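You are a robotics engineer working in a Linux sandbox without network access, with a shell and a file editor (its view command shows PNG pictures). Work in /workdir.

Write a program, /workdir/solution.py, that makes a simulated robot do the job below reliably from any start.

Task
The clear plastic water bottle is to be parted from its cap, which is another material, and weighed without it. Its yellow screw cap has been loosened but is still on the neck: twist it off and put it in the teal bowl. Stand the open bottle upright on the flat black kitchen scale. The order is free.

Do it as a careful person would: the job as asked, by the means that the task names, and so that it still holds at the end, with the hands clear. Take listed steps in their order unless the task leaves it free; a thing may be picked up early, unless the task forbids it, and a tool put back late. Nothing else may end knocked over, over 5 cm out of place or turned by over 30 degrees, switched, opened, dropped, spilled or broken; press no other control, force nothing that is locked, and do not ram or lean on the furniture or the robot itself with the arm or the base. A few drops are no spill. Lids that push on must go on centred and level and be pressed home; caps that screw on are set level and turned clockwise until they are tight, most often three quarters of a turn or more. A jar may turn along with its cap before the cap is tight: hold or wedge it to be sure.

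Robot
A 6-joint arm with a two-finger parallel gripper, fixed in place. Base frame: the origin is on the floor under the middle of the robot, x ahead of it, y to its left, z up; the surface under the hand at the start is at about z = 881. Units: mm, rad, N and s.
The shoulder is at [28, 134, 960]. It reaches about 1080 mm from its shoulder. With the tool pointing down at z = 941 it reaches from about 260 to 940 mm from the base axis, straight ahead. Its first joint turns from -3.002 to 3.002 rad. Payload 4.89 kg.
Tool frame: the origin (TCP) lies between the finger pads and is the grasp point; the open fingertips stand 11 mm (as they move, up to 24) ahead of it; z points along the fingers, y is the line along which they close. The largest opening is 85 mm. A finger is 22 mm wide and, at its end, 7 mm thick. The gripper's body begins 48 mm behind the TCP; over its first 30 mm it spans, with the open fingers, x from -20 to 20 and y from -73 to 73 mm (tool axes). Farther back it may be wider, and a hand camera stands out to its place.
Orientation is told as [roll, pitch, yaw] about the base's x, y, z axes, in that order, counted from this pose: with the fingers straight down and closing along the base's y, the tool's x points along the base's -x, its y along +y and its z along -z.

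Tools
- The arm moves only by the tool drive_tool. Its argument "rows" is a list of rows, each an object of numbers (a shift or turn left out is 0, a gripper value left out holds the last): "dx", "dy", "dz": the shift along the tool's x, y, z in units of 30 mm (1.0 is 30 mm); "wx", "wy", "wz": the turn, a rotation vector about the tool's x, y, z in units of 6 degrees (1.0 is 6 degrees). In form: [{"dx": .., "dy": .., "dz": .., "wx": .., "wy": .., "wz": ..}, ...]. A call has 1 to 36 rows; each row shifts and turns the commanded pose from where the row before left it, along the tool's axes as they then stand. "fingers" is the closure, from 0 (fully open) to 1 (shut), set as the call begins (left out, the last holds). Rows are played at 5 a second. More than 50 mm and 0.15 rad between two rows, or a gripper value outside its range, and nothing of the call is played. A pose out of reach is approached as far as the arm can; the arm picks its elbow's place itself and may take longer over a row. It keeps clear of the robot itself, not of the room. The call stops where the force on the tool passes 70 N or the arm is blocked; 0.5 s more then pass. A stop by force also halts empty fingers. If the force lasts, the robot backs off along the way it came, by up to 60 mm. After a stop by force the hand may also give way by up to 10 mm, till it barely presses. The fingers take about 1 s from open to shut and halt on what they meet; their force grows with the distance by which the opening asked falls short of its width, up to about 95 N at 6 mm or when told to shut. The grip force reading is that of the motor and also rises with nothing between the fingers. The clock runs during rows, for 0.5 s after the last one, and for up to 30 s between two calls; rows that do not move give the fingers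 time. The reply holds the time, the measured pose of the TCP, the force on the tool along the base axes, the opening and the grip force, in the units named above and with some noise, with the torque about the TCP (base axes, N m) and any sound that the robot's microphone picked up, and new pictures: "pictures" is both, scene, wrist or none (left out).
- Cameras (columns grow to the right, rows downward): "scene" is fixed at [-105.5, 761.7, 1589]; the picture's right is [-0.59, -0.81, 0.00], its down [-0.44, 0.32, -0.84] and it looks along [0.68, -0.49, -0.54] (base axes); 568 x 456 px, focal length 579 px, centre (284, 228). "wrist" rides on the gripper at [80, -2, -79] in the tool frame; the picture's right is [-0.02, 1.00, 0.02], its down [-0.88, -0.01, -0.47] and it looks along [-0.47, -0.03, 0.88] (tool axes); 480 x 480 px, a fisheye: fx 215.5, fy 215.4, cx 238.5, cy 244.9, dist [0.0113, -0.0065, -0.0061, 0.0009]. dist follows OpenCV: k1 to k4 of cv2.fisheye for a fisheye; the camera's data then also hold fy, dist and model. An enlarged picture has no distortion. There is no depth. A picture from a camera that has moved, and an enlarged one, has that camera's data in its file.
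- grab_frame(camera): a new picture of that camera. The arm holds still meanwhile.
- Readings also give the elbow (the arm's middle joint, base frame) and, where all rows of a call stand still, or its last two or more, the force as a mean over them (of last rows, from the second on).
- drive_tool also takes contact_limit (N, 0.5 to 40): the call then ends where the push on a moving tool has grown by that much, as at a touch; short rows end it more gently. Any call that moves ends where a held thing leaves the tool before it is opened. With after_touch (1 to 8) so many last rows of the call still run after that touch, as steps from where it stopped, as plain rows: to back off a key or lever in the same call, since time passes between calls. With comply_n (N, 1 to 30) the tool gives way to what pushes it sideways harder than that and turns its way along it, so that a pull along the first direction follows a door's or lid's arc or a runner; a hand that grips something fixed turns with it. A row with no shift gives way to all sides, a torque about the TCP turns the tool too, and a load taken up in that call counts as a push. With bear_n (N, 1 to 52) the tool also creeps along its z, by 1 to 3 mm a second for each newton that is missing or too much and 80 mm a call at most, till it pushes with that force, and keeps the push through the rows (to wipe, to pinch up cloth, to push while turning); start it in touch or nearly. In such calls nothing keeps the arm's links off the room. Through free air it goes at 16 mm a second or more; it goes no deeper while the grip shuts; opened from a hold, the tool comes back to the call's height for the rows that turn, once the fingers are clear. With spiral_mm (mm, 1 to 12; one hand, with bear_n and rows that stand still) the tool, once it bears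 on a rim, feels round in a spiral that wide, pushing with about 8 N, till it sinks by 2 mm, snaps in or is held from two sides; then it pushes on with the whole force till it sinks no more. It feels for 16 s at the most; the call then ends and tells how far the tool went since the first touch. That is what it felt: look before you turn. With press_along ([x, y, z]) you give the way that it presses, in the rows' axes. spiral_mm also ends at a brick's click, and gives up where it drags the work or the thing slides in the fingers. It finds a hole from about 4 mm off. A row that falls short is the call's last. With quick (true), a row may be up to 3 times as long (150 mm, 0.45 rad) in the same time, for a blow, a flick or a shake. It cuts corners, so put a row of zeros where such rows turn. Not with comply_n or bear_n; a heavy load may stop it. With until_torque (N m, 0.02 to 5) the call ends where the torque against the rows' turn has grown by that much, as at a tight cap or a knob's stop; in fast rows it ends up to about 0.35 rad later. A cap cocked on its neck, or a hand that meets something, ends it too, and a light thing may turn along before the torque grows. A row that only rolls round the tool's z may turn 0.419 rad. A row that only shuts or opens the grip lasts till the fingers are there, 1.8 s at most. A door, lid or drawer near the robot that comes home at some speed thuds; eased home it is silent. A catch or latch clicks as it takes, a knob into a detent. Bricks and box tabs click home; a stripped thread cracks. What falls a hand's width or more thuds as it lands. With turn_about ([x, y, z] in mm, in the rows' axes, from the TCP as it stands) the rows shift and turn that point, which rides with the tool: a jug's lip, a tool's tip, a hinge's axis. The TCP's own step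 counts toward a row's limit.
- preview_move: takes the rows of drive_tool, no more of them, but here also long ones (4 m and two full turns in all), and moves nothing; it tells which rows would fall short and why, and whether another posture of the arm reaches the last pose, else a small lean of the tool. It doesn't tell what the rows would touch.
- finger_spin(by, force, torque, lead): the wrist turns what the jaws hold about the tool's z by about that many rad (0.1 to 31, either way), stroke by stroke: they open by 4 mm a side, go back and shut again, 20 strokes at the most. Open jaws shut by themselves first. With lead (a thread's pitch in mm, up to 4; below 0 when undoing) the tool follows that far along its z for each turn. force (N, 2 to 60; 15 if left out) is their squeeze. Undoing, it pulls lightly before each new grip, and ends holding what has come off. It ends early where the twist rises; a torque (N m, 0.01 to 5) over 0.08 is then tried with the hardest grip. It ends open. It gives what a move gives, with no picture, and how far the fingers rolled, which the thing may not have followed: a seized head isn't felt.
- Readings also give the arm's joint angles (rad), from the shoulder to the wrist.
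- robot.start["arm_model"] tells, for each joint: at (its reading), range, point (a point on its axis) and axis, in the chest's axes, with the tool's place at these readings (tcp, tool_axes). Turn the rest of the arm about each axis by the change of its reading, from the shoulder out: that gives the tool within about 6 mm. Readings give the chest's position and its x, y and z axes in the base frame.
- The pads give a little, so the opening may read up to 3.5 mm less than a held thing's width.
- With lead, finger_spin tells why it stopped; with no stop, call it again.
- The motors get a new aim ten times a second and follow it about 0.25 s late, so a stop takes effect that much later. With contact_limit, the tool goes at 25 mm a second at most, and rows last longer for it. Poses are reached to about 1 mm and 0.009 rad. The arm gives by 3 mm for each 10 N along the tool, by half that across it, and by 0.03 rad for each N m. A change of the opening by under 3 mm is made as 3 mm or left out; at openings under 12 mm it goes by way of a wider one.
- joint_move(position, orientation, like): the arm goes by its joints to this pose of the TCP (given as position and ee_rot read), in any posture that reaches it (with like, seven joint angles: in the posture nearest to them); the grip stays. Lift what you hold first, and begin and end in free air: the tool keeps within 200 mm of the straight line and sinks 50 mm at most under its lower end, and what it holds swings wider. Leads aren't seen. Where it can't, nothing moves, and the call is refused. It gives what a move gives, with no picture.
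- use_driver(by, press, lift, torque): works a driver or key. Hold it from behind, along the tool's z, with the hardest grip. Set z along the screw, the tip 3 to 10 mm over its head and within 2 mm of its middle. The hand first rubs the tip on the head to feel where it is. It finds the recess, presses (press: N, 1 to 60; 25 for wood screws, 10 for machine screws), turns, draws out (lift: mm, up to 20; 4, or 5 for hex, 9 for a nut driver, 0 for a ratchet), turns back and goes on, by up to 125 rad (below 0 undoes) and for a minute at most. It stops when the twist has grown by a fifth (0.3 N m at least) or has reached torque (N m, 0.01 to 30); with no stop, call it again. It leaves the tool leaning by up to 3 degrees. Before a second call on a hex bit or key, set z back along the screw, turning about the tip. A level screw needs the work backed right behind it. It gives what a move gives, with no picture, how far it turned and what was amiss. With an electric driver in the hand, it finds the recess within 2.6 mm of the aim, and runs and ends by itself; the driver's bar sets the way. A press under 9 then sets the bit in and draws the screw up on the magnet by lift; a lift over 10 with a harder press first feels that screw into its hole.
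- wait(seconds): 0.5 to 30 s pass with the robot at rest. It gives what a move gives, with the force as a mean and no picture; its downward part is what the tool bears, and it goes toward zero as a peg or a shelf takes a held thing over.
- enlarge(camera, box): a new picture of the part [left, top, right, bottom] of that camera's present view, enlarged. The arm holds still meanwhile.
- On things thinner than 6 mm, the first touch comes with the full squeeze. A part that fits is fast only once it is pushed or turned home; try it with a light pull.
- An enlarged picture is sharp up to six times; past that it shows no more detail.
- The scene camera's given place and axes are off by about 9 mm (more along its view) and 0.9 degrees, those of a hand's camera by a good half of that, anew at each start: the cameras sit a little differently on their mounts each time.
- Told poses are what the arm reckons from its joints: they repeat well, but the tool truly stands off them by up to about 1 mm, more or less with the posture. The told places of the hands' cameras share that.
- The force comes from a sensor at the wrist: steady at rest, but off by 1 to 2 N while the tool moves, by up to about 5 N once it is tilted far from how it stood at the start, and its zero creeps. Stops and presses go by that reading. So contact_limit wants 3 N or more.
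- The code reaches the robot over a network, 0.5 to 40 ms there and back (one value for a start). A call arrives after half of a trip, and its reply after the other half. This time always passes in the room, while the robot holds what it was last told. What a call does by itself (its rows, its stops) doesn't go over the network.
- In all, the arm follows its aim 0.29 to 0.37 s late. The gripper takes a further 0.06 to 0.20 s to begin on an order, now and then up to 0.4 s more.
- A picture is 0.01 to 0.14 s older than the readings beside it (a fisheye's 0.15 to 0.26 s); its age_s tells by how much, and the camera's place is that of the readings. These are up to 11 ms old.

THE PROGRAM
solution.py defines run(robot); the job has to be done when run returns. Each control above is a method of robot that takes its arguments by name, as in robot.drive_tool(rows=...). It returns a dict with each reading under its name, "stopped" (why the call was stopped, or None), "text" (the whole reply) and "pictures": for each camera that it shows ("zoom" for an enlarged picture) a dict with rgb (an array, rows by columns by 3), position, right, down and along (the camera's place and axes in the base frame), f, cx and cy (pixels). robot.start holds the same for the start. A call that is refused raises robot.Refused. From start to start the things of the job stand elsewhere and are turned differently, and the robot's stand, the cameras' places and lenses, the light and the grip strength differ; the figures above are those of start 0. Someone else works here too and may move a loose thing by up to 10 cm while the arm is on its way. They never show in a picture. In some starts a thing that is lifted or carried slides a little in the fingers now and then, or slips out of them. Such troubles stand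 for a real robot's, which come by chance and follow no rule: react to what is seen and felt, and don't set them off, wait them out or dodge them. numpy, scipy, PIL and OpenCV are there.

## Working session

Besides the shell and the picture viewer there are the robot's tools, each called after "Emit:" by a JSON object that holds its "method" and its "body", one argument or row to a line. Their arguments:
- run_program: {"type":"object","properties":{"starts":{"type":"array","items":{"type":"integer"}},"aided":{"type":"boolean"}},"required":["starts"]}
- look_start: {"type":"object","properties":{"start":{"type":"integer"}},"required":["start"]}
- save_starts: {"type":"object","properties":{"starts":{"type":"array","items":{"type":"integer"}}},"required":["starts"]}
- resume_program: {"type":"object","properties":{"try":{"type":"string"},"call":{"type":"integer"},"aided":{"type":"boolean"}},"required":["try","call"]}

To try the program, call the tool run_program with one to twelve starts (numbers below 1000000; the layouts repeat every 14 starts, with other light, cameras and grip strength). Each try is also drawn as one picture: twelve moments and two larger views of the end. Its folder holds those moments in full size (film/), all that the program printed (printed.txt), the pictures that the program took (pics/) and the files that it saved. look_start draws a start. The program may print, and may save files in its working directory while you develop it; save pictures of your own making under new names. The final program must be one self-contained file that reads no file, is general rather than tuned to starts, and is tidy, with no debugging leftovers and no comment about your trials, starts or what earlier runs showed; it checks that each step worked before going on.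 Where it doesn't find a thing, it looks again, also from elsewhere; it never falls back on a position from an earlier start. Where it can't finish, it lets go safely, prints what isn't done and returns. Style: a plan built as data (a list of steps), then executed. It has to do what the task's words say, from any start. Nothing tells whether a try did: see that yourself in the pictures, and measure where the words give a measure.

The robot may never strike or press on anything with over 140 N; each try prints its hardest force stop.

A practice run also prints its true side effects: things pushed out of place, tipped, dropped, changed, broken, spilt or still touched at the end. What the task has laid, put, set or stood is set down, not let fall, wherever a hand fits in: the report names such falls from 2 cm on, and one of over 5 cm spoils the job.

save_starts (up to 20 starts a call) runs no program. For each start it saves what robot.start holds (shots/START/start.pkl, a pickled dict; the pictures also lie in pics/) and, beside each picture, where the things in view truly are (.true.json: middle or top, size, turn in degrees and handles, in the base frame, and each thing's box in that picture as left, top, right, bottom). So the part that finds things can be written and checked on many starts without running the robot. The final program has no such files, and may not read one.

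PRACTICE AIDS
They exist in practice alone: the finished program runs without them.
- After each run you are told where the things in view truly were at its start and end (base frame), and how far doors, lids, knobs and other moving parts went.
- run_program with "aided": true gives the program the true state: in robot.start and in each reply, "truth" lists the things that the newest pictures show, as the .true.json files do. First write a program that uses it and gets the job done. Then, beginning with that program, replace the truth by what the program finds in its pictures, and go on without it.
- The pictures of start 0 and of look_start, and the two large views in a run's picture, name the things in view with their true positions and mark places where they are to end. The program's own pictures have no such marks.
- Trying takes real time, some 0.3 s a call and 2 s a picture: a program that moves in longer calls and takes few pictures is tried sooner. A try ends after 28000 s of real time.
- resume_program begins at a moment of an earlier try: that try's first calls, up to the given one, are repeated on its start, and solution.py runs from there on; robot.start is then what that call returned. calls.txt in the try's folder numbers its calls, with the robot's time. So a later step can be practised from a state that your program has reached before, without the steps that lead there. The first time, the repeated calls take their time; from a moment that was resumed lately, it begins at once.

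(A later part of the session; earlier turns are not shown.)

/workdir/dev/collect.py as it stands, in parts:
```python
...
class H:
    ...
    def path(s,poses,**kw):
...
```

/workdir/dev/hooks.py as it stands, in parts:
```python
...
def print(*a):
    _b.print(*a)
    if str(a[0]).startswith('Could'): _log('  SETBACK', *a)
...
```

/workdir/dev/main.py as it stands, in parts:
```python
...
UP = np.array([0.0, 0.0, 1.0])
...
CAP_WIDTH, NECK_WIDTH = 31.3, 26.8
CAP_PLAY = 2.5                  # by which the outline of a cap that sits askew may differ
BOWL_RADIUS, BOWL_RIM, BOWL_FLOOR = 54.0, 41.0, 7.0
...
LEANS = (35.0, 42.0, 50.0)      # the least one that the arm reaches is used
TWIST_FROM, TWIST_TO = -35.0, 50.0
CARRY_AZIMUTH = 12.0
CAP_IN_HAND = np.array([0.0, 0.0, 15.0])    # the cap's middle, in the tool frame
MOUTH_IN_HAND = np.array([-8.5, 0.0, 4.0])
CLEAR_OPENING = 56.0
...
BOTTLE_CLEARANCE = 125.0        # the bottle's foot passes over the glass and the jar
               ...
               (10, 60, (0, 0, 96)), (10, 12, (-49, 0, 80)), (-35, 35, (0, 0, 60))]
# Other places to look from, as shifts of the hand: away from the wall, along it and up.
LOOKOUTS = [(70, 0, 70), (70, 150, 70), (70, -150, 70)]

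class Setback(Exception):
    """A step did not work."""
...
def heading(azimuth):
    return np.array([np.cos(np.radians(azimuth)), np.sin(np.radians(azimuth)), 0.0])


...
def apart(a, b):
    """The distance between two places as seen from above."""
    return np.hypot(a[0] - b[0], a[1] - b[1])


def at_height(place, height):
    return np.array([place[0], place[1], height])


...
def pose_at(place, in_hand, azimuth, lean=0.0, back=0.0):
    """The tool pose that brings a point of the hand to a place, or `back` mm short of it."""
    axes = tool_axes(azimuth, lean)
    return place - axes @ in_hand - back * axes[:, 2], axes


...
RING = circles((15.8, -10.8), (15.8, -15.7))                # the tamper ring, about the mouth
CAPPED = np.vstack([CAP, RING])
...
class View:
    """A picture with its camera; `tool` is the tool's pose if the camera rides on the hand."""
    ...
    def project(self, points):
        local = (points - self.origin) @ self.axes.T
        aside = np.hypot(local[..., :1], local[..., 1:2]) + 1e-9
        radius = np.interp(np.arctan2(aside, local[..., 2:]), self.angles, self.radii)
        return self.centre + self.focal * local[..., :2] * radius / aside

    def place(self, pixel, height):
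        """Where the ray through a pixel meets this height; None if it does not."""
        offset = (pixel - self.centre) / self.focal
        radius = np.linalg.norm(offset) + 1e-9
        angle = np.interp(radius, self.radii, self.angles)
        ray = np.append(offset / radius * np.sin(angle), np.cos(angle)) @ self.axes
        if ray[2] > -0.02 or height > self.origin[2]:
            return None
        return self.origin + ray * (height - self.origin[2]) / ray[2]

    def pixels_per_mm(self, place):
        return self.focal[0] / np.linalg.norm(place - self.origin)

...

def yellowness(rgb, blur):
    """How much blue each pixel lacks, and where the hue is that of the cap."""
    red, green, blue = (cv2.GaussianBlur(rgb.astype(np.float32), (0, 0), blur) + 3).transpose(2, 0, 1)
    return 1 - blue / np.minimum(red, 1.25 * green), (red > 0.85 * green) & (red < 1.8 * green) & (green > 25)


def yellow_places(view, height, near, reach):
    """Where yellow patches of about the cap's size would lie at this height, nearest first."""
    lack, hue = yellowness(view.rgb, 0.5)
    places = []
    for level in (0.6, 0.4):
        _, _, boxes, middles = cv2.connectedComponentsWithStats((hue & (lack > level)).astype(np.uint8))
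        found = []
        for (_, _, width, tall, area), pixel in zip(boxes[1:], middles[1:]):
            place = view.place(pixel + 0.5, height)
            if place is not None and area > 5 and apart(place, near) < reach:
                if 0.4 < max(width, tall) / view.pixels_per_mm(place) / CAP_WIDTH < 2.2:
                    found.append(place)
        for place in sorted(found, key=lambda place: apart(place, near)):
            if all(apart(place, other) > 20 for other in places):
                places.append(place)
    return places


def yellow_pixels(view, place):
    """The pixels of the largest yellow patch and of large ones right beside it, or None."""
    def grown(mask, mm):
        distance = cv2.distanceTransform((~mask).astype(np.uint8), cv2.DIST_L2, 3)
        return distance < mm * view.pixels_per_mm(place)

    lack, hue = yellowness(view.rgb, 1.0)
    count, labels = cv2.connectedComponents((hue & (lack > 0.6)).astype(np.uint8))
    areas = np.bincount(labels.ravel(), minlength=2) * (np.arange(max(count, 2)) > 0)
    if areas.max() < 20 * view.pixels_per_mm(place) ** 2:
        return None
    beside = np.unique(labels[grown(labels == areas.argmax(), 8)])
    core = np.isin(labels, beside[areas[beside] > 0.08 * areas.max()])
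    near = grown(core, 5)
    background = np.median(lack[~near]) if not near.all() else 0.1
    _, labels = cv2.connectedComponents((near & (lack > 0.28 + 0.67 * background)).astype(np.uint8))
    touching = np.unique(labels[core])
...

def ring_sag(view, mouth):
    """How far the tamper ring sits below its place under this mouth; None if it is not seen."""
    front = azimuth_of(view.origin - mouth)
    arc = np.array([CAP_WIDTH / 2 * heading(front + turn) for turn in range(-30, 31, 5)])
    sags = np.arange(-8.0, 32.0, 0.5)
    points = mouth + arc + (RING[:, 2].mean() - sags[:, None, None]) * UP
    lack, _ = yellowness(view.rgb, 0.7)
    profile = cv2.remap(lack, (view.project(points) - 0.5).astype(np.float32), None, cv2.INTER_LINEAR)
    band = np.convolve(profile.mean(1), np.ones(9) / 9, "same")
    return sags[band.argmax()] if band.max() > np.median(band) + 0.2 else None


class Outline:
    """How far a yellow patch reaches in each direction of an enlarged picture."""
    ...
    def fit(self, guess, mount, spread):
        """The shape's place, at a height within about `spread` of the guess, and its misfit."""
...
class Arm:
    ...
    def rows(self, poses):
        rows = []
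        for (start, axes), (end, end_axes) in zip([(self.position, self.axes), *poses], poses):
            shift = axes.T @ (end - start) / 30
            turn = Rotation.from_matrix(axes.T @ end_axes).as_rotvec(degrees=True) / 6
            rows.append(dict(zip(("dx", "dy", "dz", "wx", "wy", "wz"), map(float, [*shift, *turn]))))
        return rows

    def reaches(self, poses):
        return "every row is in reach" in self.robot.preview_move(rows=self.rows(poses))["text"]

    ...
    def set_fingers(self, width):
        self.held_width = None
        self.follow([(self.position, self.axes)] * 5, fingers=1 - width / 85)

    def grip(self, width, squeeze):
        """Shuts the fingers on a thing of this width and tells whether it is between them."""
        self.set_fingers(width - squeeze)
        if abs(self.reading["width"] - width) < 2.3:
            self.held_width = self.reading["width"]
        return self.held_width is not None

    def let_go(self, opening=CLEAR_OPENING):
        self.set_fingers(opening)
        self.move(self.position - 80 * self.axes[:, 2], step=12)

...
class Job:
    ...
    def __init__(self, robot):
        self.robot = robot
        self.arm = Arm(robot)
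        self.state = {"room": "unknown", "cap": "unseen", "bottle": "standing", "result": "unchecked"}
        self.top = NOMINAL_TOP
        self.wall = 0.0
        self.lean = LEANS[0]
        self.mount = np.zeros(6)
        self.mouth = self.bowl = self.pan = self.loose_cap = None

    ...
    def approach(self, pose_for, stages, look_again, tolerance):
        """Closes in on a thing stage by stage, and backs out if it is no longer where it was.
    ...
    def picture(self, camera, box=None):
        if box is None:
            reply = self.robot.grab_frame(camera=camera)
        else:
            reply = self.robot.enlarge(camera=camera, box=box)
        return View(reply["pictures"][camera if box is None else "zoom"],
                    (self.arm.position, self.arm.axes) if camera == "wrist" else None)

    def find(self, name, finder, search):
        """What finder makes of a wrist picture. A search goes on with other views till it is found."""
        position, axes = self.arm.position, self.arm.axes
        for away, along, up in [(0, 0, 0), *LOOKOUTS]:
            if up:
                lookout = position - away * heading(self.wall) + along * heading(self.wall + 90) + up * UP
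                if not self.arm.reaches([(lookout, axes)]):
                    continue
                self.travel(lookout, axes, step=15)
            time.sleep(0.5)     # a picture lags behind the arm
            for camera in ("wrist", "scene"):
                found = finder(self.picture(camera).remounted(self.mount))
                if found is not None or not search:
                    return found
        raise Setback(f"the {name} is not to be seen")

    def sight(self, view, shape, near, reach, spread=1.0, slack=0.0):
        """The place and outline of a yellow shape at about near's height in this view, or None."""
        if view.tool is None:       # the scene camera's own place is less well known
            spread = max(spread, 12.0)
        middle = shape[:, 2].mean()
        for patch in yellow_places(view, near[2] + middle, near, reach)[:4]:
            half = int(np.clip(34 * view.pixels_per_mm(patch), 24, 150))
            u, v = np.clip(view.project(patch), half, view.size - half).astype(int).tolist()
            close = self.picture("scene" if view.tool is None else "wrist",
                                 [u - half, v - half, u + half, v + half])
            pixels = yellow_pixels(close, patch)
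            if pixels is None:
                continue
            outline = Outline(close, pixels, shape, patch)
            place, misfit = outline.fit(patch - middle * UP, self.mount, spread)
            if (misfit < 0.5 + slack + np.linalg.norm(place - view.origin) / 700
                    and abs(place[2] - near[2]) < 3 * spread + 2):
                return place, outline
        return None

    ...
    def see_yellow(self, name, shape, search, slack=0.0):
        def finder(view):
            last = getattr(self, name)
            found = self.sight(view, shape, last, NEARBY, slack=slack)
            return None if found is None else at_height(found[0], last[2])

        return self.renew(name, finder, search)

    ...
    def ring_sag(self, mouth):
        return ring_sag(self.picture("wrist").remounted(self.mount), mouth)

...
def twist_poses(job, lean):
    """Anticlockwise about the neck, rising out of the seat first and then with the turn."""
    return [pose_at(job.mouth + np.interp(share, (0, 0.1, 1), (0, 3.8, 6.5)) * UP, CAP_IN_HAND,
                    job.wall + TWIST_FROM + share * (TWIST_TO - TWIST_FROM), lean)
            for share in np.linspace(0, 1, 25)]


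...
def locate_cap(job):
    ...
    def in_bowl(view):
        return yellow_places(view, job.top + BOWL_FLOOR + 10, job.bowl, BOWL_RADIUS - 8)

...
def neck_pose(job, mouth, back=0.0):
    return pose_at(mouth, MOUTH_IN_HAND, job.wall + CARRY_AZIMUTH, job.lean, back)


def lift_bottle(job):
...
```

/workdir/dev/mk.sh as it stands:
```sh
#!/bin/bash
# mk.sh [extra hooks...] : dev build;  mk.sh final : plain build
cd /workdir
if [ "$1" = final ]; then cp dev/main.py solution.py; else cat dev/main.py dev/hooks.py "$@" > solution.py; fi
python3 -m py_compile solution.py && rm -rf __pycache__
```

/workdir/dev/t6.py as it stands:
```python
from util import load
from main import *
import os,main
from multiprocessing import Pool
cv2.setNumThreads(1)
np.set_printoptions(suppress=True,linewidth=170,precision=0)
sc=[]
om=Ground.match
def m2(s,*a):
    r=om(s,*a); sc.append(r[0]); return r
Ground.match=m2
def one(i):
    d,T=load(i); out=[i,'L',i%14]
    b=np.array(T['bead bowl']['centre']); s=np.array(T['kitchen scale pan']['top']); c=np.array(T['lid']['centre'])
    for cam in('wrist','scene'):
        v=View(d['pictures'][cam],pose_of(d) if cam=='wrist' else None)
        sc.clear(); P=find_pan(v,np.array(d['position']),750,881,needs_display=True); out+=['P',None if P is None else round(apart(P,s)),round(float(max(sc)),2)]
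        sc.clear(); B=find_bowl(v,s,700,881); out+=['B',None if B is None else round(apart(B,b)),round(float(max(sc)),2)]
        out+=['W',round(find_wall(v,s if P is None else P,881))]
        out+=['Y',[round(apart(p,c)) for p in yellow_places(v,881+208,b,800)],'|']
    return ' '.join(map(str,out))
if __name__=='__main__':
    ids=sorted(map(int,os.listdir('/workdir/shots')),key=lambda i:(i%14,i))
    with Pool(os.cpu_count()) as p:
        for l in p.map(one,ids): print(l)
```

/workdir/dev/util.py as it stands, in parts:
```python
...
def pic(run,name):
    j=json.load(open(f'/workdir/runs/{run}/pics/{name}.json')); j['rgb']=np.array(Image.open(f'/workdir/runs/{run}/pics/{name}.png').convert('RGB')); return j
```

View /workdir/dev/m108.png

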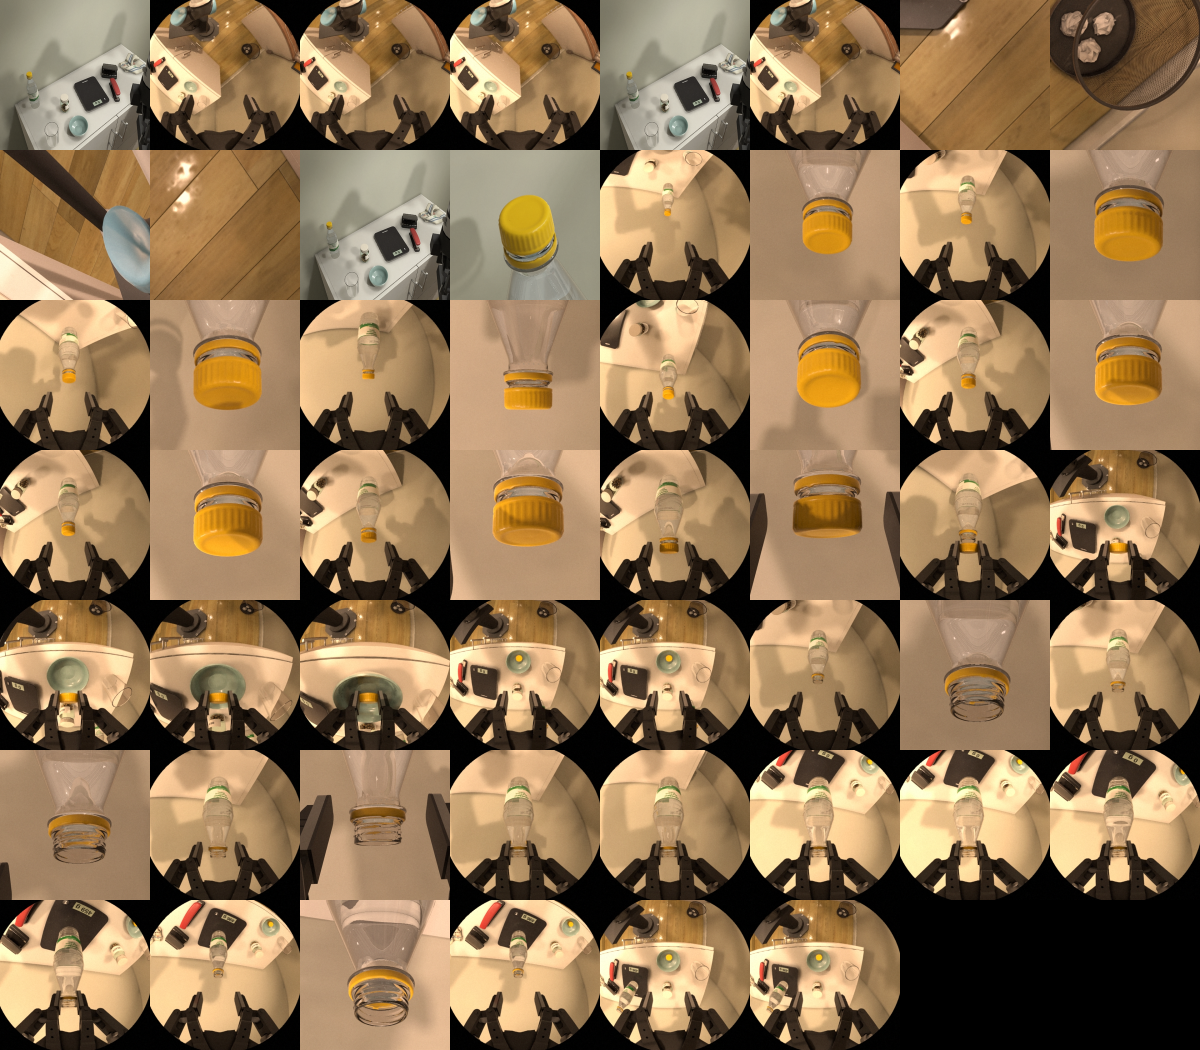

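```bash
cd /workdir && cp dev/main.py dev/old_main.py && python3 - <<'EOF'
s=open('dev/main.py').read()
a=s.index('def yellowness(rgb, blur):'); b=s.index('def ring_sag(view, mouth):')
s=s[:a]+'''def yellowness(rgb, blur):
    """How much blue each pixel lacks against the picture's grey, and where the hue is the cap's."""
    red, green, blue = cv2.split(cv2.GaussianBlur(rgb.astype(np.float32), (0, 0), blur) + 3)
    blueness, lit = blue / np.minimum(red, 1.25 * green), green > 25
    grey = np.clip(np.percentile(blueness[lit], 60), 0.5, 1.3) if lit.any() else 1.0
    return 1 - blueness / grey, lit & (red > 0.8 * green) & (red < 2 * green)


def yellow_places(view, height, near, reach):
    """Where yellow patches of about the cap's size would lie at this height, nearest first."""
    lack, hue = yellowness(view.rgb, 0.5)
    places = []
    for level in (0.58, 0.45, 0.32):
        mask = (hue & (lack > level)).astype(np.uint8)
        _, _, boxes, middles = cv2.connectedComponentsWithStats(mask)
        found = []
        for (_, _, width, tall, area), pixel in zip(boxes[1:], middles[1:]):
            place = view.place(pixel + 0.5, height)
            if place is not None and area > 5 and apart(place, near) < reach:
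                if 0.4 < max(width, tall) / view.pixels_per_mm(place) / CAP_WIDTH < 2.2:
                    found.append(place)
        for place in sorted(found, key=lambda place: apart(place, near)):
            if all(apart(place, other) > 20 for other in places):
                places.append(place)
    return places


def yellow_pixels(view, place):
    """The pixels of the largest yellow patch and of large ones right beside it, or None."""
    def grown(mask, mm):
        distance = cv2.distanceTransform((~mask).astype(np.uint8), cv2.DIST_L2, 3)
        return distance < mm * view.pixels_per_mm(place)

    def patches(mask):
        return cv2.connectedComponents(mask.astype(np.uint8))[1]

    lack, hue = yellowness(view.rgb, 1.0)
    labels = patches(hue & (lack > 0.5))
    areas = np.bincount(labels.ravel())
    areas[0] = 0
    if areas.max() < 20 * view.pixels_per_mm(place) ** 2:
        return None
    beside = np.unique(labels[grown(labels == areas.argmax(), 8)])
    core = np.isin(labels, beside[areas[beside] > 0.08 * areas.max()])
    near = grown(core, 5)
    background = 0.0 if near.all() else np.median(lack[~near])
    labels = patches(core | near & (lack > 0.27 + 0.67 * background))
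    rows, columns = np.nonzero(np.isin(labels, np.unique(labels[core])))
    return np.column_stack([columns, rows]) + 0.5


'''+s[b:]
open('dev/main.py','w').write(s)
EOF
cat > dev/t8.py <<'EOF'
from util import *
import main as N, old_main as O, glob, os, re
from collections import Counter
from multiprocessing import Pool
cv2.setNumThreads(1)
CASTS={'1':(1,1,1),'cold':(.88,1,1.15),'warm':(1.1,1,.85),'wash':None}
def cast(p,c):
    q=dict(p); im=p['rgb'].astype(float)
    q['rgb']=np.clip(im*c if c else .8*im+.2*im.mean(2,keepdims=True),0,255).astype(np.uint8); return q
def one(run):
    r=os.path.basename(run); C=Counter(); D=[]
    names=[os.path.basename(f)[:-4] for f in sorted(glob.glob(run+'/pics/*.png'))]
    fits=[(m[0],np.array(eval(m[1]))) for m in re.findall(r'fit (capped|ring) \w (\[.*?\]) rms 0',open(run+'/log.txt').read())]
    for i,n in enumerate(names):
        if not n.endswith('zoom') or not fits: continue
        z=pic(r,n); k,P=fits[0]; v=O.View(z); sh=O.CAPPED if k=='capped' else O.RING
        if np.linalg.norm(v.project(P)-v.size/2)>.33*v.size[0]: continue
        px=O.yellow_pixels(v,P)
        if px is None: continue
        ref,rm=O.Outline(v,px,sh,P).fit(P,np.zeros(6),12)
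        if rm>.6: continue
        fits.pop(0); full=pic(r,[m for m in names[:i] if not m.endswith('zoom')][-1]); C['n']+=1
        for cn,c in CASTS.items():
            for tag,M in (('old',O),('new',N)):
                sh=M.CAPPED if k=='capped' else M.RING
                yp=M.yellow_places(M.View(cast(full,c)),P[2]+sh[:,2].mean(),P,160)[:4]
                if not any(M.apart(p,P)<40 for p in yp): C[cn,tag,'noplace',k]+=1
                v=M.View(cast(z,c)); px=M.yellow_pixels(v,P)
                if px is None: C[cn,tag,'nopix',k]+=1; continue
                q,rm=M.Outline(v,px,sh,P).fit(P,np.zeros(6),12)
                if rm>.5+np.linalg.norm(P-v.origin)/700: C[cn,tag,'misfit',k]+=1
                if cn=='1' and tag=='new' and np.linalg.norm(P-v.origin)<400: D.append((np.linalg.norm(q-ref),r,n))
    return C,D
if __name__=='__main__':
    C=Counter();D=[]
    with Pool(2) as p:
        for c,d in p.map(one,sorted(glob.glob('/workdir/runs/02[1238]_*'))): C+=c;D+=d
    for k in sorted(C,key=str): print(k,C[k])
    D.sort(); print(np.round(np.percentile([d[0] for d in D],[50,90,99]),2),D[-3:])
EOF
time python3 dev/t8.py
```

```text
('1', 'new', 'noplace', 'capped') 11
('1', 'new', 'noplace', 'ring') 4
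('1', 'old', 'noplace', 'capped') 10
('1', 'old', 'noplace', 'ring') 4
('cold', 'new', 'noplace', 'capped') 10
('cold', 'new', 'noplace', 'ring') 4
('cold', 'old', 'misfit', 'capped') 9
('cold', 'old', 'misfit', 'ring') 2
('cold', 'old', 'noplace', 'capped') 11
('cold', 'old', 'noplace', 'ring') 4
('warm', 'new', 'noplace', 'capped') 11
('warm', 'new', 'noplace', 'ring') 4
('warm', 'old', 'noplace', 'capped') 3
('warm', 'old', 'noplace', 'ring') 1
('wash', 'new', 'misfit', 'capped') 2
('wash', 'new', 'noplace', 'capped') 13
('wash', 'new', 'noplace', 'ring') 4
('wash', 'old', 'misfit', 'capped') 12
('wash', 'old', 'misfit', 'ring') 2
('wash', 'old', 'nopix', 'ring') 2
('wash', 'old', 'noplace', 'capped') 10
('wash', 'old', 'noplace', 'ring') 4
n 408
[0.03 0.15 0.58] [(np.float64(0.6865789829710123), '028_start108', '016_zoom'), (np.float64(0.7001169238969456), '028_start108', '091_zoom'), (np.float64(0.7201985424669127), '028_start108', '115_zoom')]
real	1m25.325s
user	2m45.937s
sys	0m1.718s
```

```bash
cd /workdir && sed -i "s/if not any(M.apart(p,P)<40 for p in yp): C\[cn,tag,'noplace',k\]+=1/if not any(M.apart(p,P)<40 for p in yp): C[cn,tag,'noplace',k]+=1; cn=='1' and print(tag,r,n,names[i-1],[round(M.apart(p,P)) for p in yp])/; s/^CASTS=.*/CASTS={'1':(1,1,1)}/" dev/t8.py && python3 dev/t8.py | sort | head -40
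```

```text
('1', 'new', 'noplace', 'capped') 11
('1', 'new', 'noplace', 'ring') 4
('1', 'old', 'noplace', 'capped') 10
('1', 'old', 'noplace', 'ring') 4
[0.03 0.15 0.58] [(np.float64(0.6865789829710123), '028_start108', '016_zoom'), (np.float64(0.7001169238969456), '028_start108', '091_zoom'), (np.float64(0.7201985424669127), '028_start108', '115_zoom')]
n 408
new 022_start38 019_zoom 018_wrist [59, 83]
new 023_start59 025_zoom 024_wrist [43, 73]
new 023_start65 020_zoom 019_wrist [42, 72]
new 028_start105 023_zoom 022_wrist [77, 93]
new 028_start106 049_zoom 048_wrist [43, 55]
new 028_start107 028_zoom 027_wrist [55, 82]
new 028_start107 092_zoom 091_wrist [57]
new 028_start107 121_zoom 120_wrist [55]
new 028_start107 150_zoom 149_wrist [53]
new 028_start108 029_zoom 028_wrist [57, 82]
old 022_start38 019_zoom 018_wrist [59, 83]
old 023_start58 020_zoom 019_wrist [40, 72]
old 023_start65 020_zoom 019_wrist [42, 72]
old 028_start105 023_zoom 022_wrist [74, 94]
old 028_start106 049_zoom 048_wrist [43, 55]
old 028_start107 028_zoom 027_wrist [55, 82]
old 028_start107 092_zoom 091_wrist [57]
old 028_start107 121_zoom 120_wrist [55]
old 028_start107 150_zoom 149_wrist [53]
old 028_start108 029_zoom 028_wrist [55, 81]
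```

```bash
cd /workdir && python3 - <<'EOF'
s=open('dev/main.py').read()
def rep(a,b,n=1):
    global s
    assert s.count(a)==n,(s.count(a),a)
    s=s.replace(a,b)
rep('''    def place(self, pixel, height):
        """Where the ray through a pixel meets this height; None if it does not."""
''','''    def place(self, pixel, near, reach):
        """The likeliest point on a pixel's ray for a thing within reach of near and as high."""
''')
rep('''        if ray[2] > -0.02 or height > self.origin[2]:
            return None
        return self.origin + ray * (height - self.origin[2]) / ray[2]
''','''        weighted = ray / np.square([reach, reach, 20.0])
        return self.origin + ray * max(weighted @ (near - self.origin) / (weighted @ ray), 1.0)
''')
rep('''def yellow_places(view, height, near, reach):
    """Where yellow patches of about the cap's size would lie at this height, nearest first."""''','''def yellow_places(view, near, reach):
    """Where yellow patches of about the cap's size would lie at near's height, nearest first."""''')
rep('''            place = view.place(pixel + 0.5, height)
            if place is not None and area > 5 and apart(place, near) < reach:
                if 0.4 < max(width, tall) / view.pixels_per_mm(place) / CAP_WIDTH < 2.2:
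                    found.append(place)
''','''            place = view.place(pixel + 0.5, near, reach)
            if (area > 5 and apart(place, near) < reach and abs(place[2] - near[2]) < 25
                    and 0.4 < max(width, tall) / view.pixels_per_mm(place) / CAP_WIDTH < 2.2):
                found.append(place)
''')
rep('''        middle = shape[:, 2].mean()
        for patch in yellow_places(view, near[2] + middle, near, reach)[:4]:''','''        for patch in yellow_places(view, near + shape.mean(0), reach)[:4]:''')
rep("outline.fit(patch - middle * UP, self.mount, spread)","outline.fit(at_height(patch, near[2]), self.mount, spread)")
rep("return yellow_places(view, job.top + BOWL_FLOOR + 10, job.bowl, BOWL_RADIUS - 8)","return yellow_places(view, at_height(job.bowl, job.top + BOWL_FLOOR + 10), BOWL_RADIUS - 8)")
rep('''    profile = cv2.remap(lack, (view.project(points) - 0.5).astype(np.float32), None, cv2.INTER_LINEAR)
    band = np.convolve(profile.mean(1), np.ones(9) / 9, "same")''','''    pixels = (view.project(points) - 0.5).astype(np.float32)
    profile = cv2.remap(lack, pixels, None, cv2.INTER_LINEAR).mean(1)
    band = np.convolve(profile, np.ones(9) / 9, "same")''')
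rep('''            rows.append(dict(zip(("dx", "dy", "dz", "wx", "wy", "wz"), map(float, [*shift, *turn]))))''',
'''            values = np.append(shift, turn).tolist()
            rows.append(dict(zip(("dx", "dy", "dz", "wx", "wy", "wz"), values)))''')
rep('''        self.state = {"room": "unknown", "cap": "unseen", "bottle": "standing", "result": "unchecked"}''',
'''        self.state = dict(room="unknown", cap="unseen", bottle="standing", result="unchecked")''')
rep('''        """What finder makes of a wrist picture. A search goes on with other views till it is found."""''',
'''        """What finder makes of either camera's picture. A search goes on from other places."""''')
rep('''        for away, along, up in [(0, 0, 0), *LOOKOUTS]:
            if up:
                lookout = position - away * heading(self.wall) + along * heading(self.wall + 90) + up * UP
''','''        for shift in [None, *LOOKOUTS]:
            if shift:
                lookout = position + Rotation.from_euler("z", self.wall, degrees=True).apply(shift)
''')
rep('''# Other places to look from, as shifts of the hand: away from the wall, along it and up.
LOOKOUTS = [(70, 0, 70), (70, 150, 70), (70, -150, 70)]''','''# Other places to look from, as shifts of the hand: toward the wall, along it and up.
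LOOKOUTS = [(-70, 0, 70), (-70, 150, 70), (-70, -150, 70)]''')
open('dev/main.py','w').write(s)
t=open('dev/t8.py').read()
t=t.replace("yp=M.yellow_places(M.View(cast(full,c)),P[2]+sh[:,2].mean(),P,160)[:4]","yp=M.yellow_places(M.View(cast(full,c)),*((P[2]+sh[:,2].mean(),P) if M is O else (P+sh.mean(0),)),160)[:4]")
open('dev/t8.py','w').write(t)
t=open('dev/t6.py').read()
t=t.replace("yellow_places(v,881+208,b,800)]","yellow_places(v,at_height(b,881+208),800)[:4]]")
open('dev/t6.py','w').write(t)
EOF
awk 'length>100{print FILENAME": "FNR": "length}' dev/main.py; python3 dev/t8.py | grep -v ^old| sort | cut -c1-100| head -20; python3 dev/t6.py | sed -E 's/P [^Y]*Y//g' | paste -sd' ' | fold -w 4000; sed -n '/def find(self/,/raise Setback/p' dev/main.py
```

```text
('1', 'old', 'noplace', 'capped') 10
('1', 'old', 'noplace', 'ring') 4
[0.03 0.15 0.58] [(np.float64(0.6865789829710123), '028_start108', '016_zoom'), (np.float64(0.700116
n 408
0 L 0  [22] |  [18, 251] | 14 L 0  [] |  [30, 181] | 42 L 0  [32, 492, 469, 442] |  [9, 28, 351, 355] | 56 L 0  [9, 624] |  [39, 253] | 70 L 0  [279] |  [33, 250] | 1 L 1  [40] |  [12, 344] | 15 L 1  [11, 343, 767, 821] |  [10, 292] | 43 L 1  [14, 617] |  [18, 294] | 57 L 1  [624, 694, 716, 735] |  [19, 40, 315] | 71 L 1  [] |  [12] | 2 L 2  [12] |  [27, 279] | 16 L 2  [525] |  [24, 162] | 44 L 2  [495, 514, 640, 712] |  [22] | 58 L 2  [14, 834] |  [26, 343, 695, 681] | 72 L 2  [5] |  [6, 226] | 3 L 3  [18] |  [11, 105] | 17 L 3  [30, 431, 408, 490] |  [37, 8, 181] | 45 L 3  [16] |  [8, 166] | 59 L 3  [] |  [12, 42, 186, 606] | 73 L 3  [20] |  [13, 21, 188, 500] | 4 L 4  [27, 288] |  [18, 167] | 18 L 4  [] |  [21, 52, 189] | 32 L 4  [2, 573, 629, 608] |  [43, 204] | 46 L 4  [57, 628, 686, 818] |  [34, 296, 514, 533] | 60 L 4  [14] |  [16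, 837, 244] | 74 L 4  [8, 304, 821, 873] |  [17, 46] | 5 L 5  [21] |  [26, 54, 343, 922] | 19 L 5  [19] |  [34, 699, 738, 762] | 47 L 5  [10, 704, 768, 866] |  [16] | 61 L 5  [308] |  [10, 303] | 75 L 5  [8, 486, 461, 559] |  [28, 584, 614, 635] | 6 L 6  [11, 372] |  [11, 165, 600, 526] | 48 L 6  [5, 662] |  [40, 822, 385, 857] | 62 L 6  [38, 339, 604] |  [12, 88] | 76 L 6  [5, 265, 587, 580] |  [17, 307, 806, 811] | 7 L 7  [565, 575, 823] |  [19, 47, 400, 612] | 49 L 7  [] |  [8, 768, 886, 917] | 63 L 7  [7, 782] |  [55, 391, 859, 863] | 77 L 7  [8] |  [29, 763, 752, 774] | 8 L 8  [11, 552, 615, 765] |  [16, 597, 615, 647] | 50 L 8  [775, 862, 897, 881] |  [5, 359] | 64 L 8  [] |  [4, 136] | 78 L 8  [6, 377, 513, 519] |  [22, 38, 271] | 9 L 9  [820, 831, 837, 862] |  [25, 810, 827] | 51 L 9  [4, 830] |  [27, 326] | 65 L 9  [7, 511, 652, 723] |  [41, 367, 537, 539] | 79 L 9  [621, 659] |  [20, 385, 254, 598] | 10 L 10  [29, 319] |  [19, 260] | 52 L 10  [6, 990, 992, 548] |  [13, 327] | 66 L 10  [13] |  [19, 55, 366] | 11 L 11  [12, 382] |  [4, 454] | 39 L 11  [701, 723, 763, 834] |  [25, 422, 441, 468] | 53 L 11  [] |  [14, 484, 756] | 67 L 11  [7, 282, 743, 777] |  [27, 397, 617, 635] | 12 L 12  [4, 510, 534, 575] |  [14, 504, 545, 701] | 54 L 12  [8] |  [32] | 68 L 12  [14, 427, 497, 517] |  [28, 881, 553, 582] | 13 L 13  [26] |  [10, 78] | 55 L 13  [9, 428] |  [42, 15, 184] | 69 L 13  [4, 578, 603, 627] |  [14, 23, 503] |
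    def find(self, name, finder, search):
        """What finder makes of either camera's picture. A search goes on from other places."""
        position, axes = self.arm.position, self.arm.axes
        for shift in [None, *LOOKOUTS]:
            if shift:
                lookout = position + Rotation.from_euler("z", self.wall, degrees=True).apply(shift)
                if not self.arm.reaches([(lookout, axes)]):
                    continue
                self.travel(lookout, axes, step=15)
            time.sleep(0.5)     # a picture lags behind the arm
            for camera in ("wrist", "scene"):
                found = finder(self.picture(camera).remounted(self.mount))
                if found is not None or not search:
                    return found
        raise Setback(f"the {name} is not to be seen")
```

```bash
cd /workdir; sed -n '1,60p' dev/main.py; echo ...; sed -n '/^# -.* the steps/,$p' dev/main.py
```

```text
"""Twist the cap off the water bottle, lay it in the teal bowl, stand the bottle on the scale.

Lengths are in mm, angles in degrees and forces in N, all in the base frame.
"""

import copy
import time
from collections import Counter, namedtuple

import cv2
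import numpy as np
from scipy.optimize import least_squares
from scipy.spatial.transform import Rotation

UP = np.array([0.0, 0.0, 1.0])
FINGERS_DOWN = np.diag([-1.0, 1.0, -1.0])

# The things. Heights count from the sideboard's top, whose own height is measured.
NOMINAL_TOP = 881.0
STAND_RADIUS = 330.0            # what is seen this near the base is the robot itself
NEARBY = 160.0                  # a thing is sought again this far around its last place
MOUTH_HEIGHT = 211.5            # the bottle's mouth, which is also the middle of its cap
CAP_WIDTH, NECK_WIDTH = 31.3, 26.8
CAP_PLAY = 2.5                  # by which the outline of a cap that sits askew may differ
BOWL_RADIUS, BOWL_RIM, BOWL_FLOOR = 54.0, 41.0, 7.0
SCALE_LENGTH, SCALE_WIDTH, SCALE_HEIGHT = 220.0, 170.0, 18.0
DISPLAY_OFFSET, PAN_OFFSET = 78.0, 18.0     # from the scale's middle, to opposite sides

# The grips. The hand leans toward the wall, and its azimuths count from the wall's normal.
LEANS = (35.0, 42.0, 50.0)      # the least one that the arm reaches is used
TWIST_FROM, TWIST_TO = -35.0, 50.0
CARRY_AZIMUTH = 12.0
CAP_IN_HAND = np.array([0.0, 0.0, 15.0])    # the cap's middle, in the tool frame
MOUTH_IN_HAND = np.array([-8.5, 0.0, 4.0])
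CLEAR_OPENING = 56.0
HAND_CLEARANCE = 47.0           # the hand passes this far above the bottle's mouth
BOTTLE_CLEARANCE = 125.0        # the bottle's foot passes over the glass and the jar
SAG_LIMIT = 5.0                 # a bottle that has slid down farther is gripped anew
RELEASE_HEIGHT = 37.5           # of the hand, as it lets the cap go in the bowl

# Views that fix the hand camera's mount: azimuth, lean, and the cap's place in the tool frame.
MOUNT_VIEWS = [(20, 40, (0, 0, 260)), (10, 40, (0, 0, 130)), (50, 35, (0, 0, 80)),
               (10, 60, (0, 0, 96)), (10, 12, (-49, 0, 80)), (-35, 35, (0, 0, 60))]
# Other places to look from, as shifts of the hand: toward the wall, along it and up.
LOOKOUTS = [(-70, 0, 70), (-70, 150, 70), (-70, -150, 70)]


class Setback(Exception):
    """A step did not work."""


class Dropped(Setback):
    """The held thing has left the fingers."""

    def __init__(self, place):
        super().__init__("it slipped out of the fingers")
        self.place = place


# ---------------------------------------------------------------- geometry
...
# ---------------------------------------------------------------- the steps
# Each returns the state that its thing has reached, or raises a Setback.

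def survey(job):
    def pan_and_wall(view):
        pan = find_pan(view, job.arm.position, 750, job.top, needs_display=True)
        return None if pan is None else (pan, find_wall(view, pan, job.top))

    job.pan, job.wall = job.find("scale", pan_and_wall, search=True)
    job.bowl = job.find("bowl", lambda view: find_bowl(view, job.pan, 700, job.top), search=True)
    return "known"


def measure_cap(job):
    """Views from all sides give the cap's place, the top's height and the camera's mount."""
    def from_afar(view):
        return job.sight(view, CAPPED, at_height(job.bowl, job.top + MOUTH_HEIGHT), 800, spread=12)

    def from_hand(view):
        return view.tool and job.sight(view, CAPPED, job.mouth, NEARBY, spread=12)

    job.mouth, _ = job.find("cap", from_afar, search=True)
    job.arm.set_fingers(CLEAR_OPENING)
    outlines, misses = [], 0
    for azimuth, lean, in_hand in MOUNT_VIEWS * 3:
        pose = pose_at(job.mouth, np.array(in_hand), job.wall + azimuth, lean)
        if not job.arm.reaches([pose]):
            continue
        job.travel(*pose)
        found = job.find("cap", from_hand, search=not outlines or misses > 2)
        if found is None:
            misses += 1
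            continue
        place, outline = found
        outlines.append(outline)
        job.mouth, mount, misfit = fit_mount(outlines, place)
        while misfit > 0.6 and len(outlines) > 1:       # the bottle was moved between two views
            del outlines[0]
            job.mouth, mount, misfit = fit_mount(outlines, place)
        if len(outlines) == len(MOUNT_VIEWS):
            job.mount, job.top = mount, job.mouth[2] - MOUTH_HEIGHT
            job.pan = at_height(job.pan, job.top + SCALE_HEIGHT)
            return "on the neck"
    raise Setback("the views of the cap do not agree")


def twist_poses(job, lean):
    """Anticlockwise about the neck, rising out of the seat first and then with the turn."""
    return [pose_at(job.mouth + np.interp(share, (0, 0.1, 1), (0, 3.8, 6.5)) * UP, CAP_IN_HAND,
                    job.wall + TWIST_FROM + share * (TWIST_TO - TWIST_FROM), lean)
            for share in np.linspace(0, 1, 25)]


def twist_cap(job):
    def before_cap(back, lean):
        return pose_at(job.mouth, CAP_IN_HAND, job.wall + TWIST_FROM, lean, back)

    arm = job.arm
    job.lean = next((lean for lean in LEANS
                     if arm.reaches([before_cap(70, lean), *twist_poses(job, lean)])), LEANS[-1])
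    arm.set_fingers(CLEAR_OPENING)
    job.approach(lambda back: before_cap(back, job.lean), (58, 32, 0),
                 lambda search: job.see_yellow("mouth", CAPPED, search, slack=CAP_PLAY), 4)
    if not arm.grip(CAP_WIDTH, squeeze=4.3):
        arm.let_go()
        raise Setback("the fingers missed the cap")
    seated = arm.position[2]
    arm.follow(twist_poses(job, job.lean)[1:])
    arm.move(arm.position + 6 * UP, step=2)
    if job.ring_sag(job.mouth) is None:     # the ring has risen with the cap
        arm.lower(seated)
        arm.let_go()
        raise Setback("the bottle still hangs on the cap")
    arm.move(at_height(arm.position, job.clearance() + 5), step=5)
    return "held"


def lay_cap(job):
    def over_bowl(height):
        # The hand is narrowest opposite its camera: that side faces a bottle that stands close by.
        turn = (azimuth_of(job.mouth - job.bowl) - job.wall + 180) % 360 - 180
        turn = np.clip(turn, -60, 60) if apart(job.mouth, job.bowl) < 140 else 0.0
        return at_height(job.bowl, job.top + height), tool_axes(job.wall + turn)

    arm = job.arm
    job.approach(over_bowl, (job.clearance() - job.top + 5, 130, 75), job.see_bowl, 15)
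    arm.lower(job.top + RELEASE_HEIGHT)
    if arm.position[2] > job.top + RELEASE_HEIGHT + 14 or 20 < job.see_bowl(search=False) < np.inf:
        arm.move(arm.position + 80 * UP, step=12)
        raise Setback("the cap is not down in the bowl")
    arm.let_go(CAP_WIDTH + 6)
    return "out of hand"


def locate_cap(job):
    """Tells whether the cap lies in the bowl, is still on the neck or has fallen."""
    def in_bowl(view):
        return yellow_places(view, at_height(job.bowl, job.top + BOWL_FLOOR + 10), BOWL_RADIUS - 8)

    def neck(view):
        for shape, slack, state in ((CAPPED, CAP_PLAY, "on the neck"), (RING, 0.0, "fallen")):
            if job.sight(view, shape, job.mouth, NEARBY, slack=slack):
                return state
        return None

    for _ in range(3):
        job.travel(at_height(job.bowl, job.clearance() + 20), tool_axes(job.wall))
        if job.see_bowl(search=True) < 30:
            break
    if job.find("cap", in_bowl, search=False):
        return "in the bowl"
    job.travel(*neck_pose(job, job.mouth, back=110))
    return job.find("bottle", neck, search=True)


def neck_pose(job, mouth, back=0.0):
    return pose_at(mouth, MOUTH_IN_HAND, job.wall + CARRY_AZIMUTH, job.lean, back)


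def lift_bottle(job):
    arm = job.arm
    arm.set_fingers(CLEAR_OPENING)
    job.approach(lambda back: neck_pose(job, job.mouth, back),
                 (80, 45, 0), lambda search: job.see_yellow("mouth", RING, search), 7)
    if not arm.grip(NECK_WIDTH, squeeze=12.8):
        arm.let_go()
        raise Setback("the fingers missed the neck")
    standing = arm.position
    for height, step in ((30, 3), (BOTTLE_CLEARANCE, 10)):
        arm.move(standing + height * UP, step=step)
        sag = job.sag()
        if sag > SAG_LIMIT:
            put_bottle_back(job, sag)
            raise Setback("it has slid in the fingers")
    return "held"


def put_bottle_back(job, sag):
    """Stands the bottle where it was lifted, from above that place."""
    arm, standing = job.arm, neck_pose(job, job.mouth)[0][2]
    arm.move(at_height(arm.position, min(arm.position[2], standing + sag + 18)), step=12)
    arm.lower(standing - 8)
    arm.let_go()


def stand_bottle(job):
    def over_pan(gap):
        return neck_pose(job, job.pan + (MOUTH_HEIGHT + gap) * UP)[0]

    arm, carry = job.arm, BOTTLE_CLEARANCE - SCALE_HEIGHT
    if arm.position[2] < over_pan(carry)[2] - 5:
        arm.move(at_height(arm.position, over_pan(carry)[2]), step=10)
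    arm.move(over_pan(carry), step=22)
    job.see_pan(search=True)
    if apart(arm.position, over_pan(carry)) > 25:
        arm.move(over_pan(carry), step=22)
    arm.move(over_pan(job.sag() + 20), step=15)
    if (job.see_pan(search=False) > 20 or not arm.lower(over_pan(-8)[2])
            or 20 < job.see_pan(search=False) < np.inf):
        raise Setback("the bottle is not down on the scale's pan")
    job.mouth = at_height(job.held_mouth(), job.pan[2] + MOUTH_HEIGHT)
    arm.let_go()
    return "out of hand"


def locate_bottle(job):
    """Tells whether the bottle stands on the scale's pan or beside the scale."""
    def ring(view):
        for foot in (job.top + SCALE_HEIGHT, job.top):
            found = job.sight(view, RING, at_height(job.mouth, foot + MOUTH_HEIGHT), 250)
            if found is not None:
                return at_height(found[0], foot + MOUTH_HEIGHT)
        return None

    for _ in range(3):
        job.travel(*neck_pose(job, job.mouth, back=110))
        if job.renew("mouth", ring, search=True) < 20:
            break
    if job.mouth[2] < job.top + MOUTH_HEIGHT + SCALE_HEIGHT / 2:
        return "standing"
    job.see_pan(search=True)
    return "on the scale" if apart(job.mouth, job.pan) < 30 else "standing"


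def pick_up_cap(job):
    def before_cap(back):
        return pose_at(job.loose_cap, CAP_IN_HAND, job.wall, 15, back + 5)

    arm = job.arm
    near = at_height(job.bowl, job.top + CAP[:, 2].max())
    job.travel(at_height(job.bowl, job.clearance() + 20), tool_axes(job.wall))
    found, _ = job.find("cap", lambda view: job.sight(view, CAP, near, 600, slack=0.3), search=True)
    job.loose_cap = at_height(found, near[2])
    if min(apart(job.mouth, place) for place in (found, forearm_end(*before_cap(0)))) < 140:
        raise Setback("the bottle stands in the way")
    arm.set_fingers(CLEAR_OPENING - 8)
    job.approach(before_cap, (140, 0),
                 lambda search: job.see_yellow("loose_cap", CAP, search, slack=0.5), 8)
    if not arm.grip(CAP_WIDTH, squeeze=4.3):
        arm.let_go(CLEAR_OPENING - 8)
        raise Setback("the fingers missed the cap")
    arm.move(arm.position - 100 * arm.axes[:, 2], step=8)
    return "held"


def check_result(job):
    job.state["cap"] = locate_cap(job)
    if job.state["cap"] != "in the bowl":
        raise Setback("the cap is no longer in the bowl")
    return "checked"


def clear_hand(job):
    """Sets down what the hand still holds and takes the hand away."""
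    arm = job.arm
    if job.state["bottle"] == "held":
        above = neck_pose(job, job.mouth + BOTTLE_CLEARANCE * UP)[0]
        arm.move(at_height(arm.position, above[2]), step=10)
        arm.move(above, step=22)
        put_bottle_back(job, job.sag())
    elif job.state["cap"] == "held":
        job.travel(at_height(job.bowl, job.top + 130), tool_axes(job.wall))
        arm.lower(job.top + RELEASE_HEIGHT - BOWL_FLOOR)
        arm.let_go(CAP_WIDTH + 6)
    if arm.position[2] < job.clearance():
        arm.move(at_height(arm.position, job.clearance()), step=12)


# ---------------------------------------------------------------- the plan

# The first step whose thing is in the given state is done next. After a setback the thing is
# in the state `otherwise`, unless it is still held; the work ends at so many `setbacks` of a step.
Step = namedtuple("Step", "title action thing state otherwise setbacks")

PLAN = [
    Step("find the scale and the bowl", survey, "room", "unknown", "unknown", 2),
    Step("measure the cap's place", measure_cap, "cap", "unseen", "unseen", 3),
    Step("twist the cap off", twist_cap, "cap", "on the neck", "out of hand", 5),
    Step("lay the cap in the bowl", lay_cap, "cap", "held", "out of hand", 5),
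    Step("see where the cap is", locate_cap, "cap", "out of hand", "out of hand", 2),
    Step("pick up the fallen cap", pick_up_cap, "cap", "fallen", "left for later", 3),
    Step("lift the bottle by its neck", lift_bottle, "bottle", "standing", "out of hand", 12),
    Step("stand the bottle on the scale", stand_bottle, "bottle", "held", "out of hand", 4),
    Step("see where the bottle is", locate_bottle, "bottle", "out of hand", "out of hand", 2),
    Step("pick up the fallen cap", pick_up_cap, "cap", "left for later", "left for later", 2),
    Step("check the result", check_result, "result", "unchecked", "unchecked", 3),
]
GOALS = {"cap": "in the bowl", "bottle": "on the scale"}
MOST_STEPS = 60


def attempt(job, step):
    """Does one step and tells whether it worked."""
    try:
        job.state[step.thing] = step.action(job)
        return True
    except (Setback, job.robot.Refused) as why:
        print(f"Could not {step.title}: {why}.")
        job.state[step.thing] = "held" if job.arm.held_width else step.otherwise
        if isinstance(why, Dropped) and step.thing == "bottle":
            job.mouth = at_height(why.place, job.mouth[2])
        return False


def run(robot):
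    job, setbacks = Job(robot), Counter()
    for _ in range(MOST_STEPS):
        step = next((step for step in PLAN if job.state[step.thing] == step.state), None)
        if step is None or setbacks[step] == step.setbacks:
            break
        setbacks[step] += not attempt(job, step)
    try:
        clear_hand(job)
    except (Setback, robot.Refused) as why:
        print(f"Could not clear the hand: {why}.")
    for thing, goal in GOALS.items():
        done = job.state[thing] == goal
        print(f"The {thing} is {goal}." if done else f"NOT DONE: the {thing} is not {goal}.")
```

```bash
cd /workdir && python3 - <<'EOF'
s=open('dev/main.py').read()
def rep(a,b,n=1):
    global s
    assert s.count(a)==n,(s.count(a),a)
    s=s.replace(a,b)
a=s.index('def twist_cap(job):'); b=s.index('    seated = arm.position[2]')
s=s[:a]+'''def close_in(job, pose_for, stages, shape, tolerance, slack=0.0):
    """Brings the open fingers round the bottle's top, with the least lean that the arm reaches."""
    def choose_lean():
        job.lean = next((lean for lean in LEANS if job.arm.reaches(twist_poses(job, lean))),
                        LEANS[-1])

    def look_again(search):
        shift = job.see_yellow("mouth", shape, search, slack)
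        if search and shift > tolerance:
            choose_lean()
        return shift

    choose_lean()
    job.arm.set_fingers(CLEAR_OPENING)
    job.approach(pose_for, stages, look_again, tolerance)


def twist_cap(job):
    def before_cap(back):
        return pose_at(job.mouth, CAP_IN_HAND, job.wall + TWIST_FROM, job.lean, back)

    arm = job.arm
    close_in(job, before_cap, (58, 32, 0), CAPPED, tolerance=4, slack=CAP_PLAY)
    if not arm.grip(CAP_WIDTH, CAP_SQUEEZE):
        arm.let_go()
        raise Setback("the fingers missed the cap")
'''+s[b:]
rep('''    arm.set_fingers(CLEAR_OPENING)
    job.approach(lambda back: neck_pose(job, job.mouth, back),
                 (80, 45, 0), lambda search: job.see_yellow("mouth", RING, search), 7)
    if not arm.grip(NECK_WIDTH, squeeze=12.8):''','''    close_in(job, lambda back: neck_pose(job, job.mouth, back), (80, 45, 0), RING, tolerance=7)
    if not arm.grip(NECK_WIDTH, NECK_SQUEEZE):''')
rep("arm.grip(CAP_WIDTH, squeeze=4.3)","arm.grip(CAP_WIDTH, CAP_SQUEEZE)")
rep("CLEAR_OPENING = 56.0\n","CAP_SQUEEZE, NECK_SQUEEZE = 4.3, 12.8       # the opening asked lies so far under the width\nCLEAR_OPENING = 56.0\n")
rep("job.see_bowl, 15)","job.see_bowl, tolerance=15)")
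rep('''search, slack=0.5), 8)''','''search, slack=0.5), tolerance=8)''')
rep('''def neck_pose(job, mouth, back=0.0):
    return pose_at(mouth, MOUTH_IN_HAND, job.wall + CARRY_AZIMUTH, job.lean, back)


''','')
rep('''def close_in(job''','''def neck_pose(job, mouth, back=0.0):
    return pose_at(mouth, MOUTH_IN_HAND, job.wall + CARRY_AZIMUTH, job.lean, back)


def close_in(job''')
rep('''        job.lean = next((lean for lean in LEANS if job.arm.reaches(twist_poses(job, lean))),
                        LEANS[-1])
''','''        for lean in LEANS:
            job.lean = lean
            if job.arm.reaches([*twist_poses(job), neck_pose(job, job.mouth),
                                neck_pose(job, job.mouth + BOTTLE_CLEARANCE * UP)]):
                break
''')
rep('def twist_poses(job, lean):','def twist_poses(job):')
rep('(TWIST_TO - TWIST_FROM), lean)','(TWIST_TO - TWIST_FROM), job.lean)')
rep('twist_poses(job, job.lean)[1:]','twist_poses(job)[1:]')
rep('''def lift_bottle(job):
''','''def lift_bottle(job):
    """Lifts it a little to try the grip, then clear of the other things."""
''')
open('dev/main.py','w').write(s)
EOF
awk 'length>100{print FILENAME": "FNR": "length}' dev/main.py; python3 -m pyflakes dev/main.py 2>&1 | head; dev/mk.sh
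```

```text
python3.13: No module named pyflakes
```

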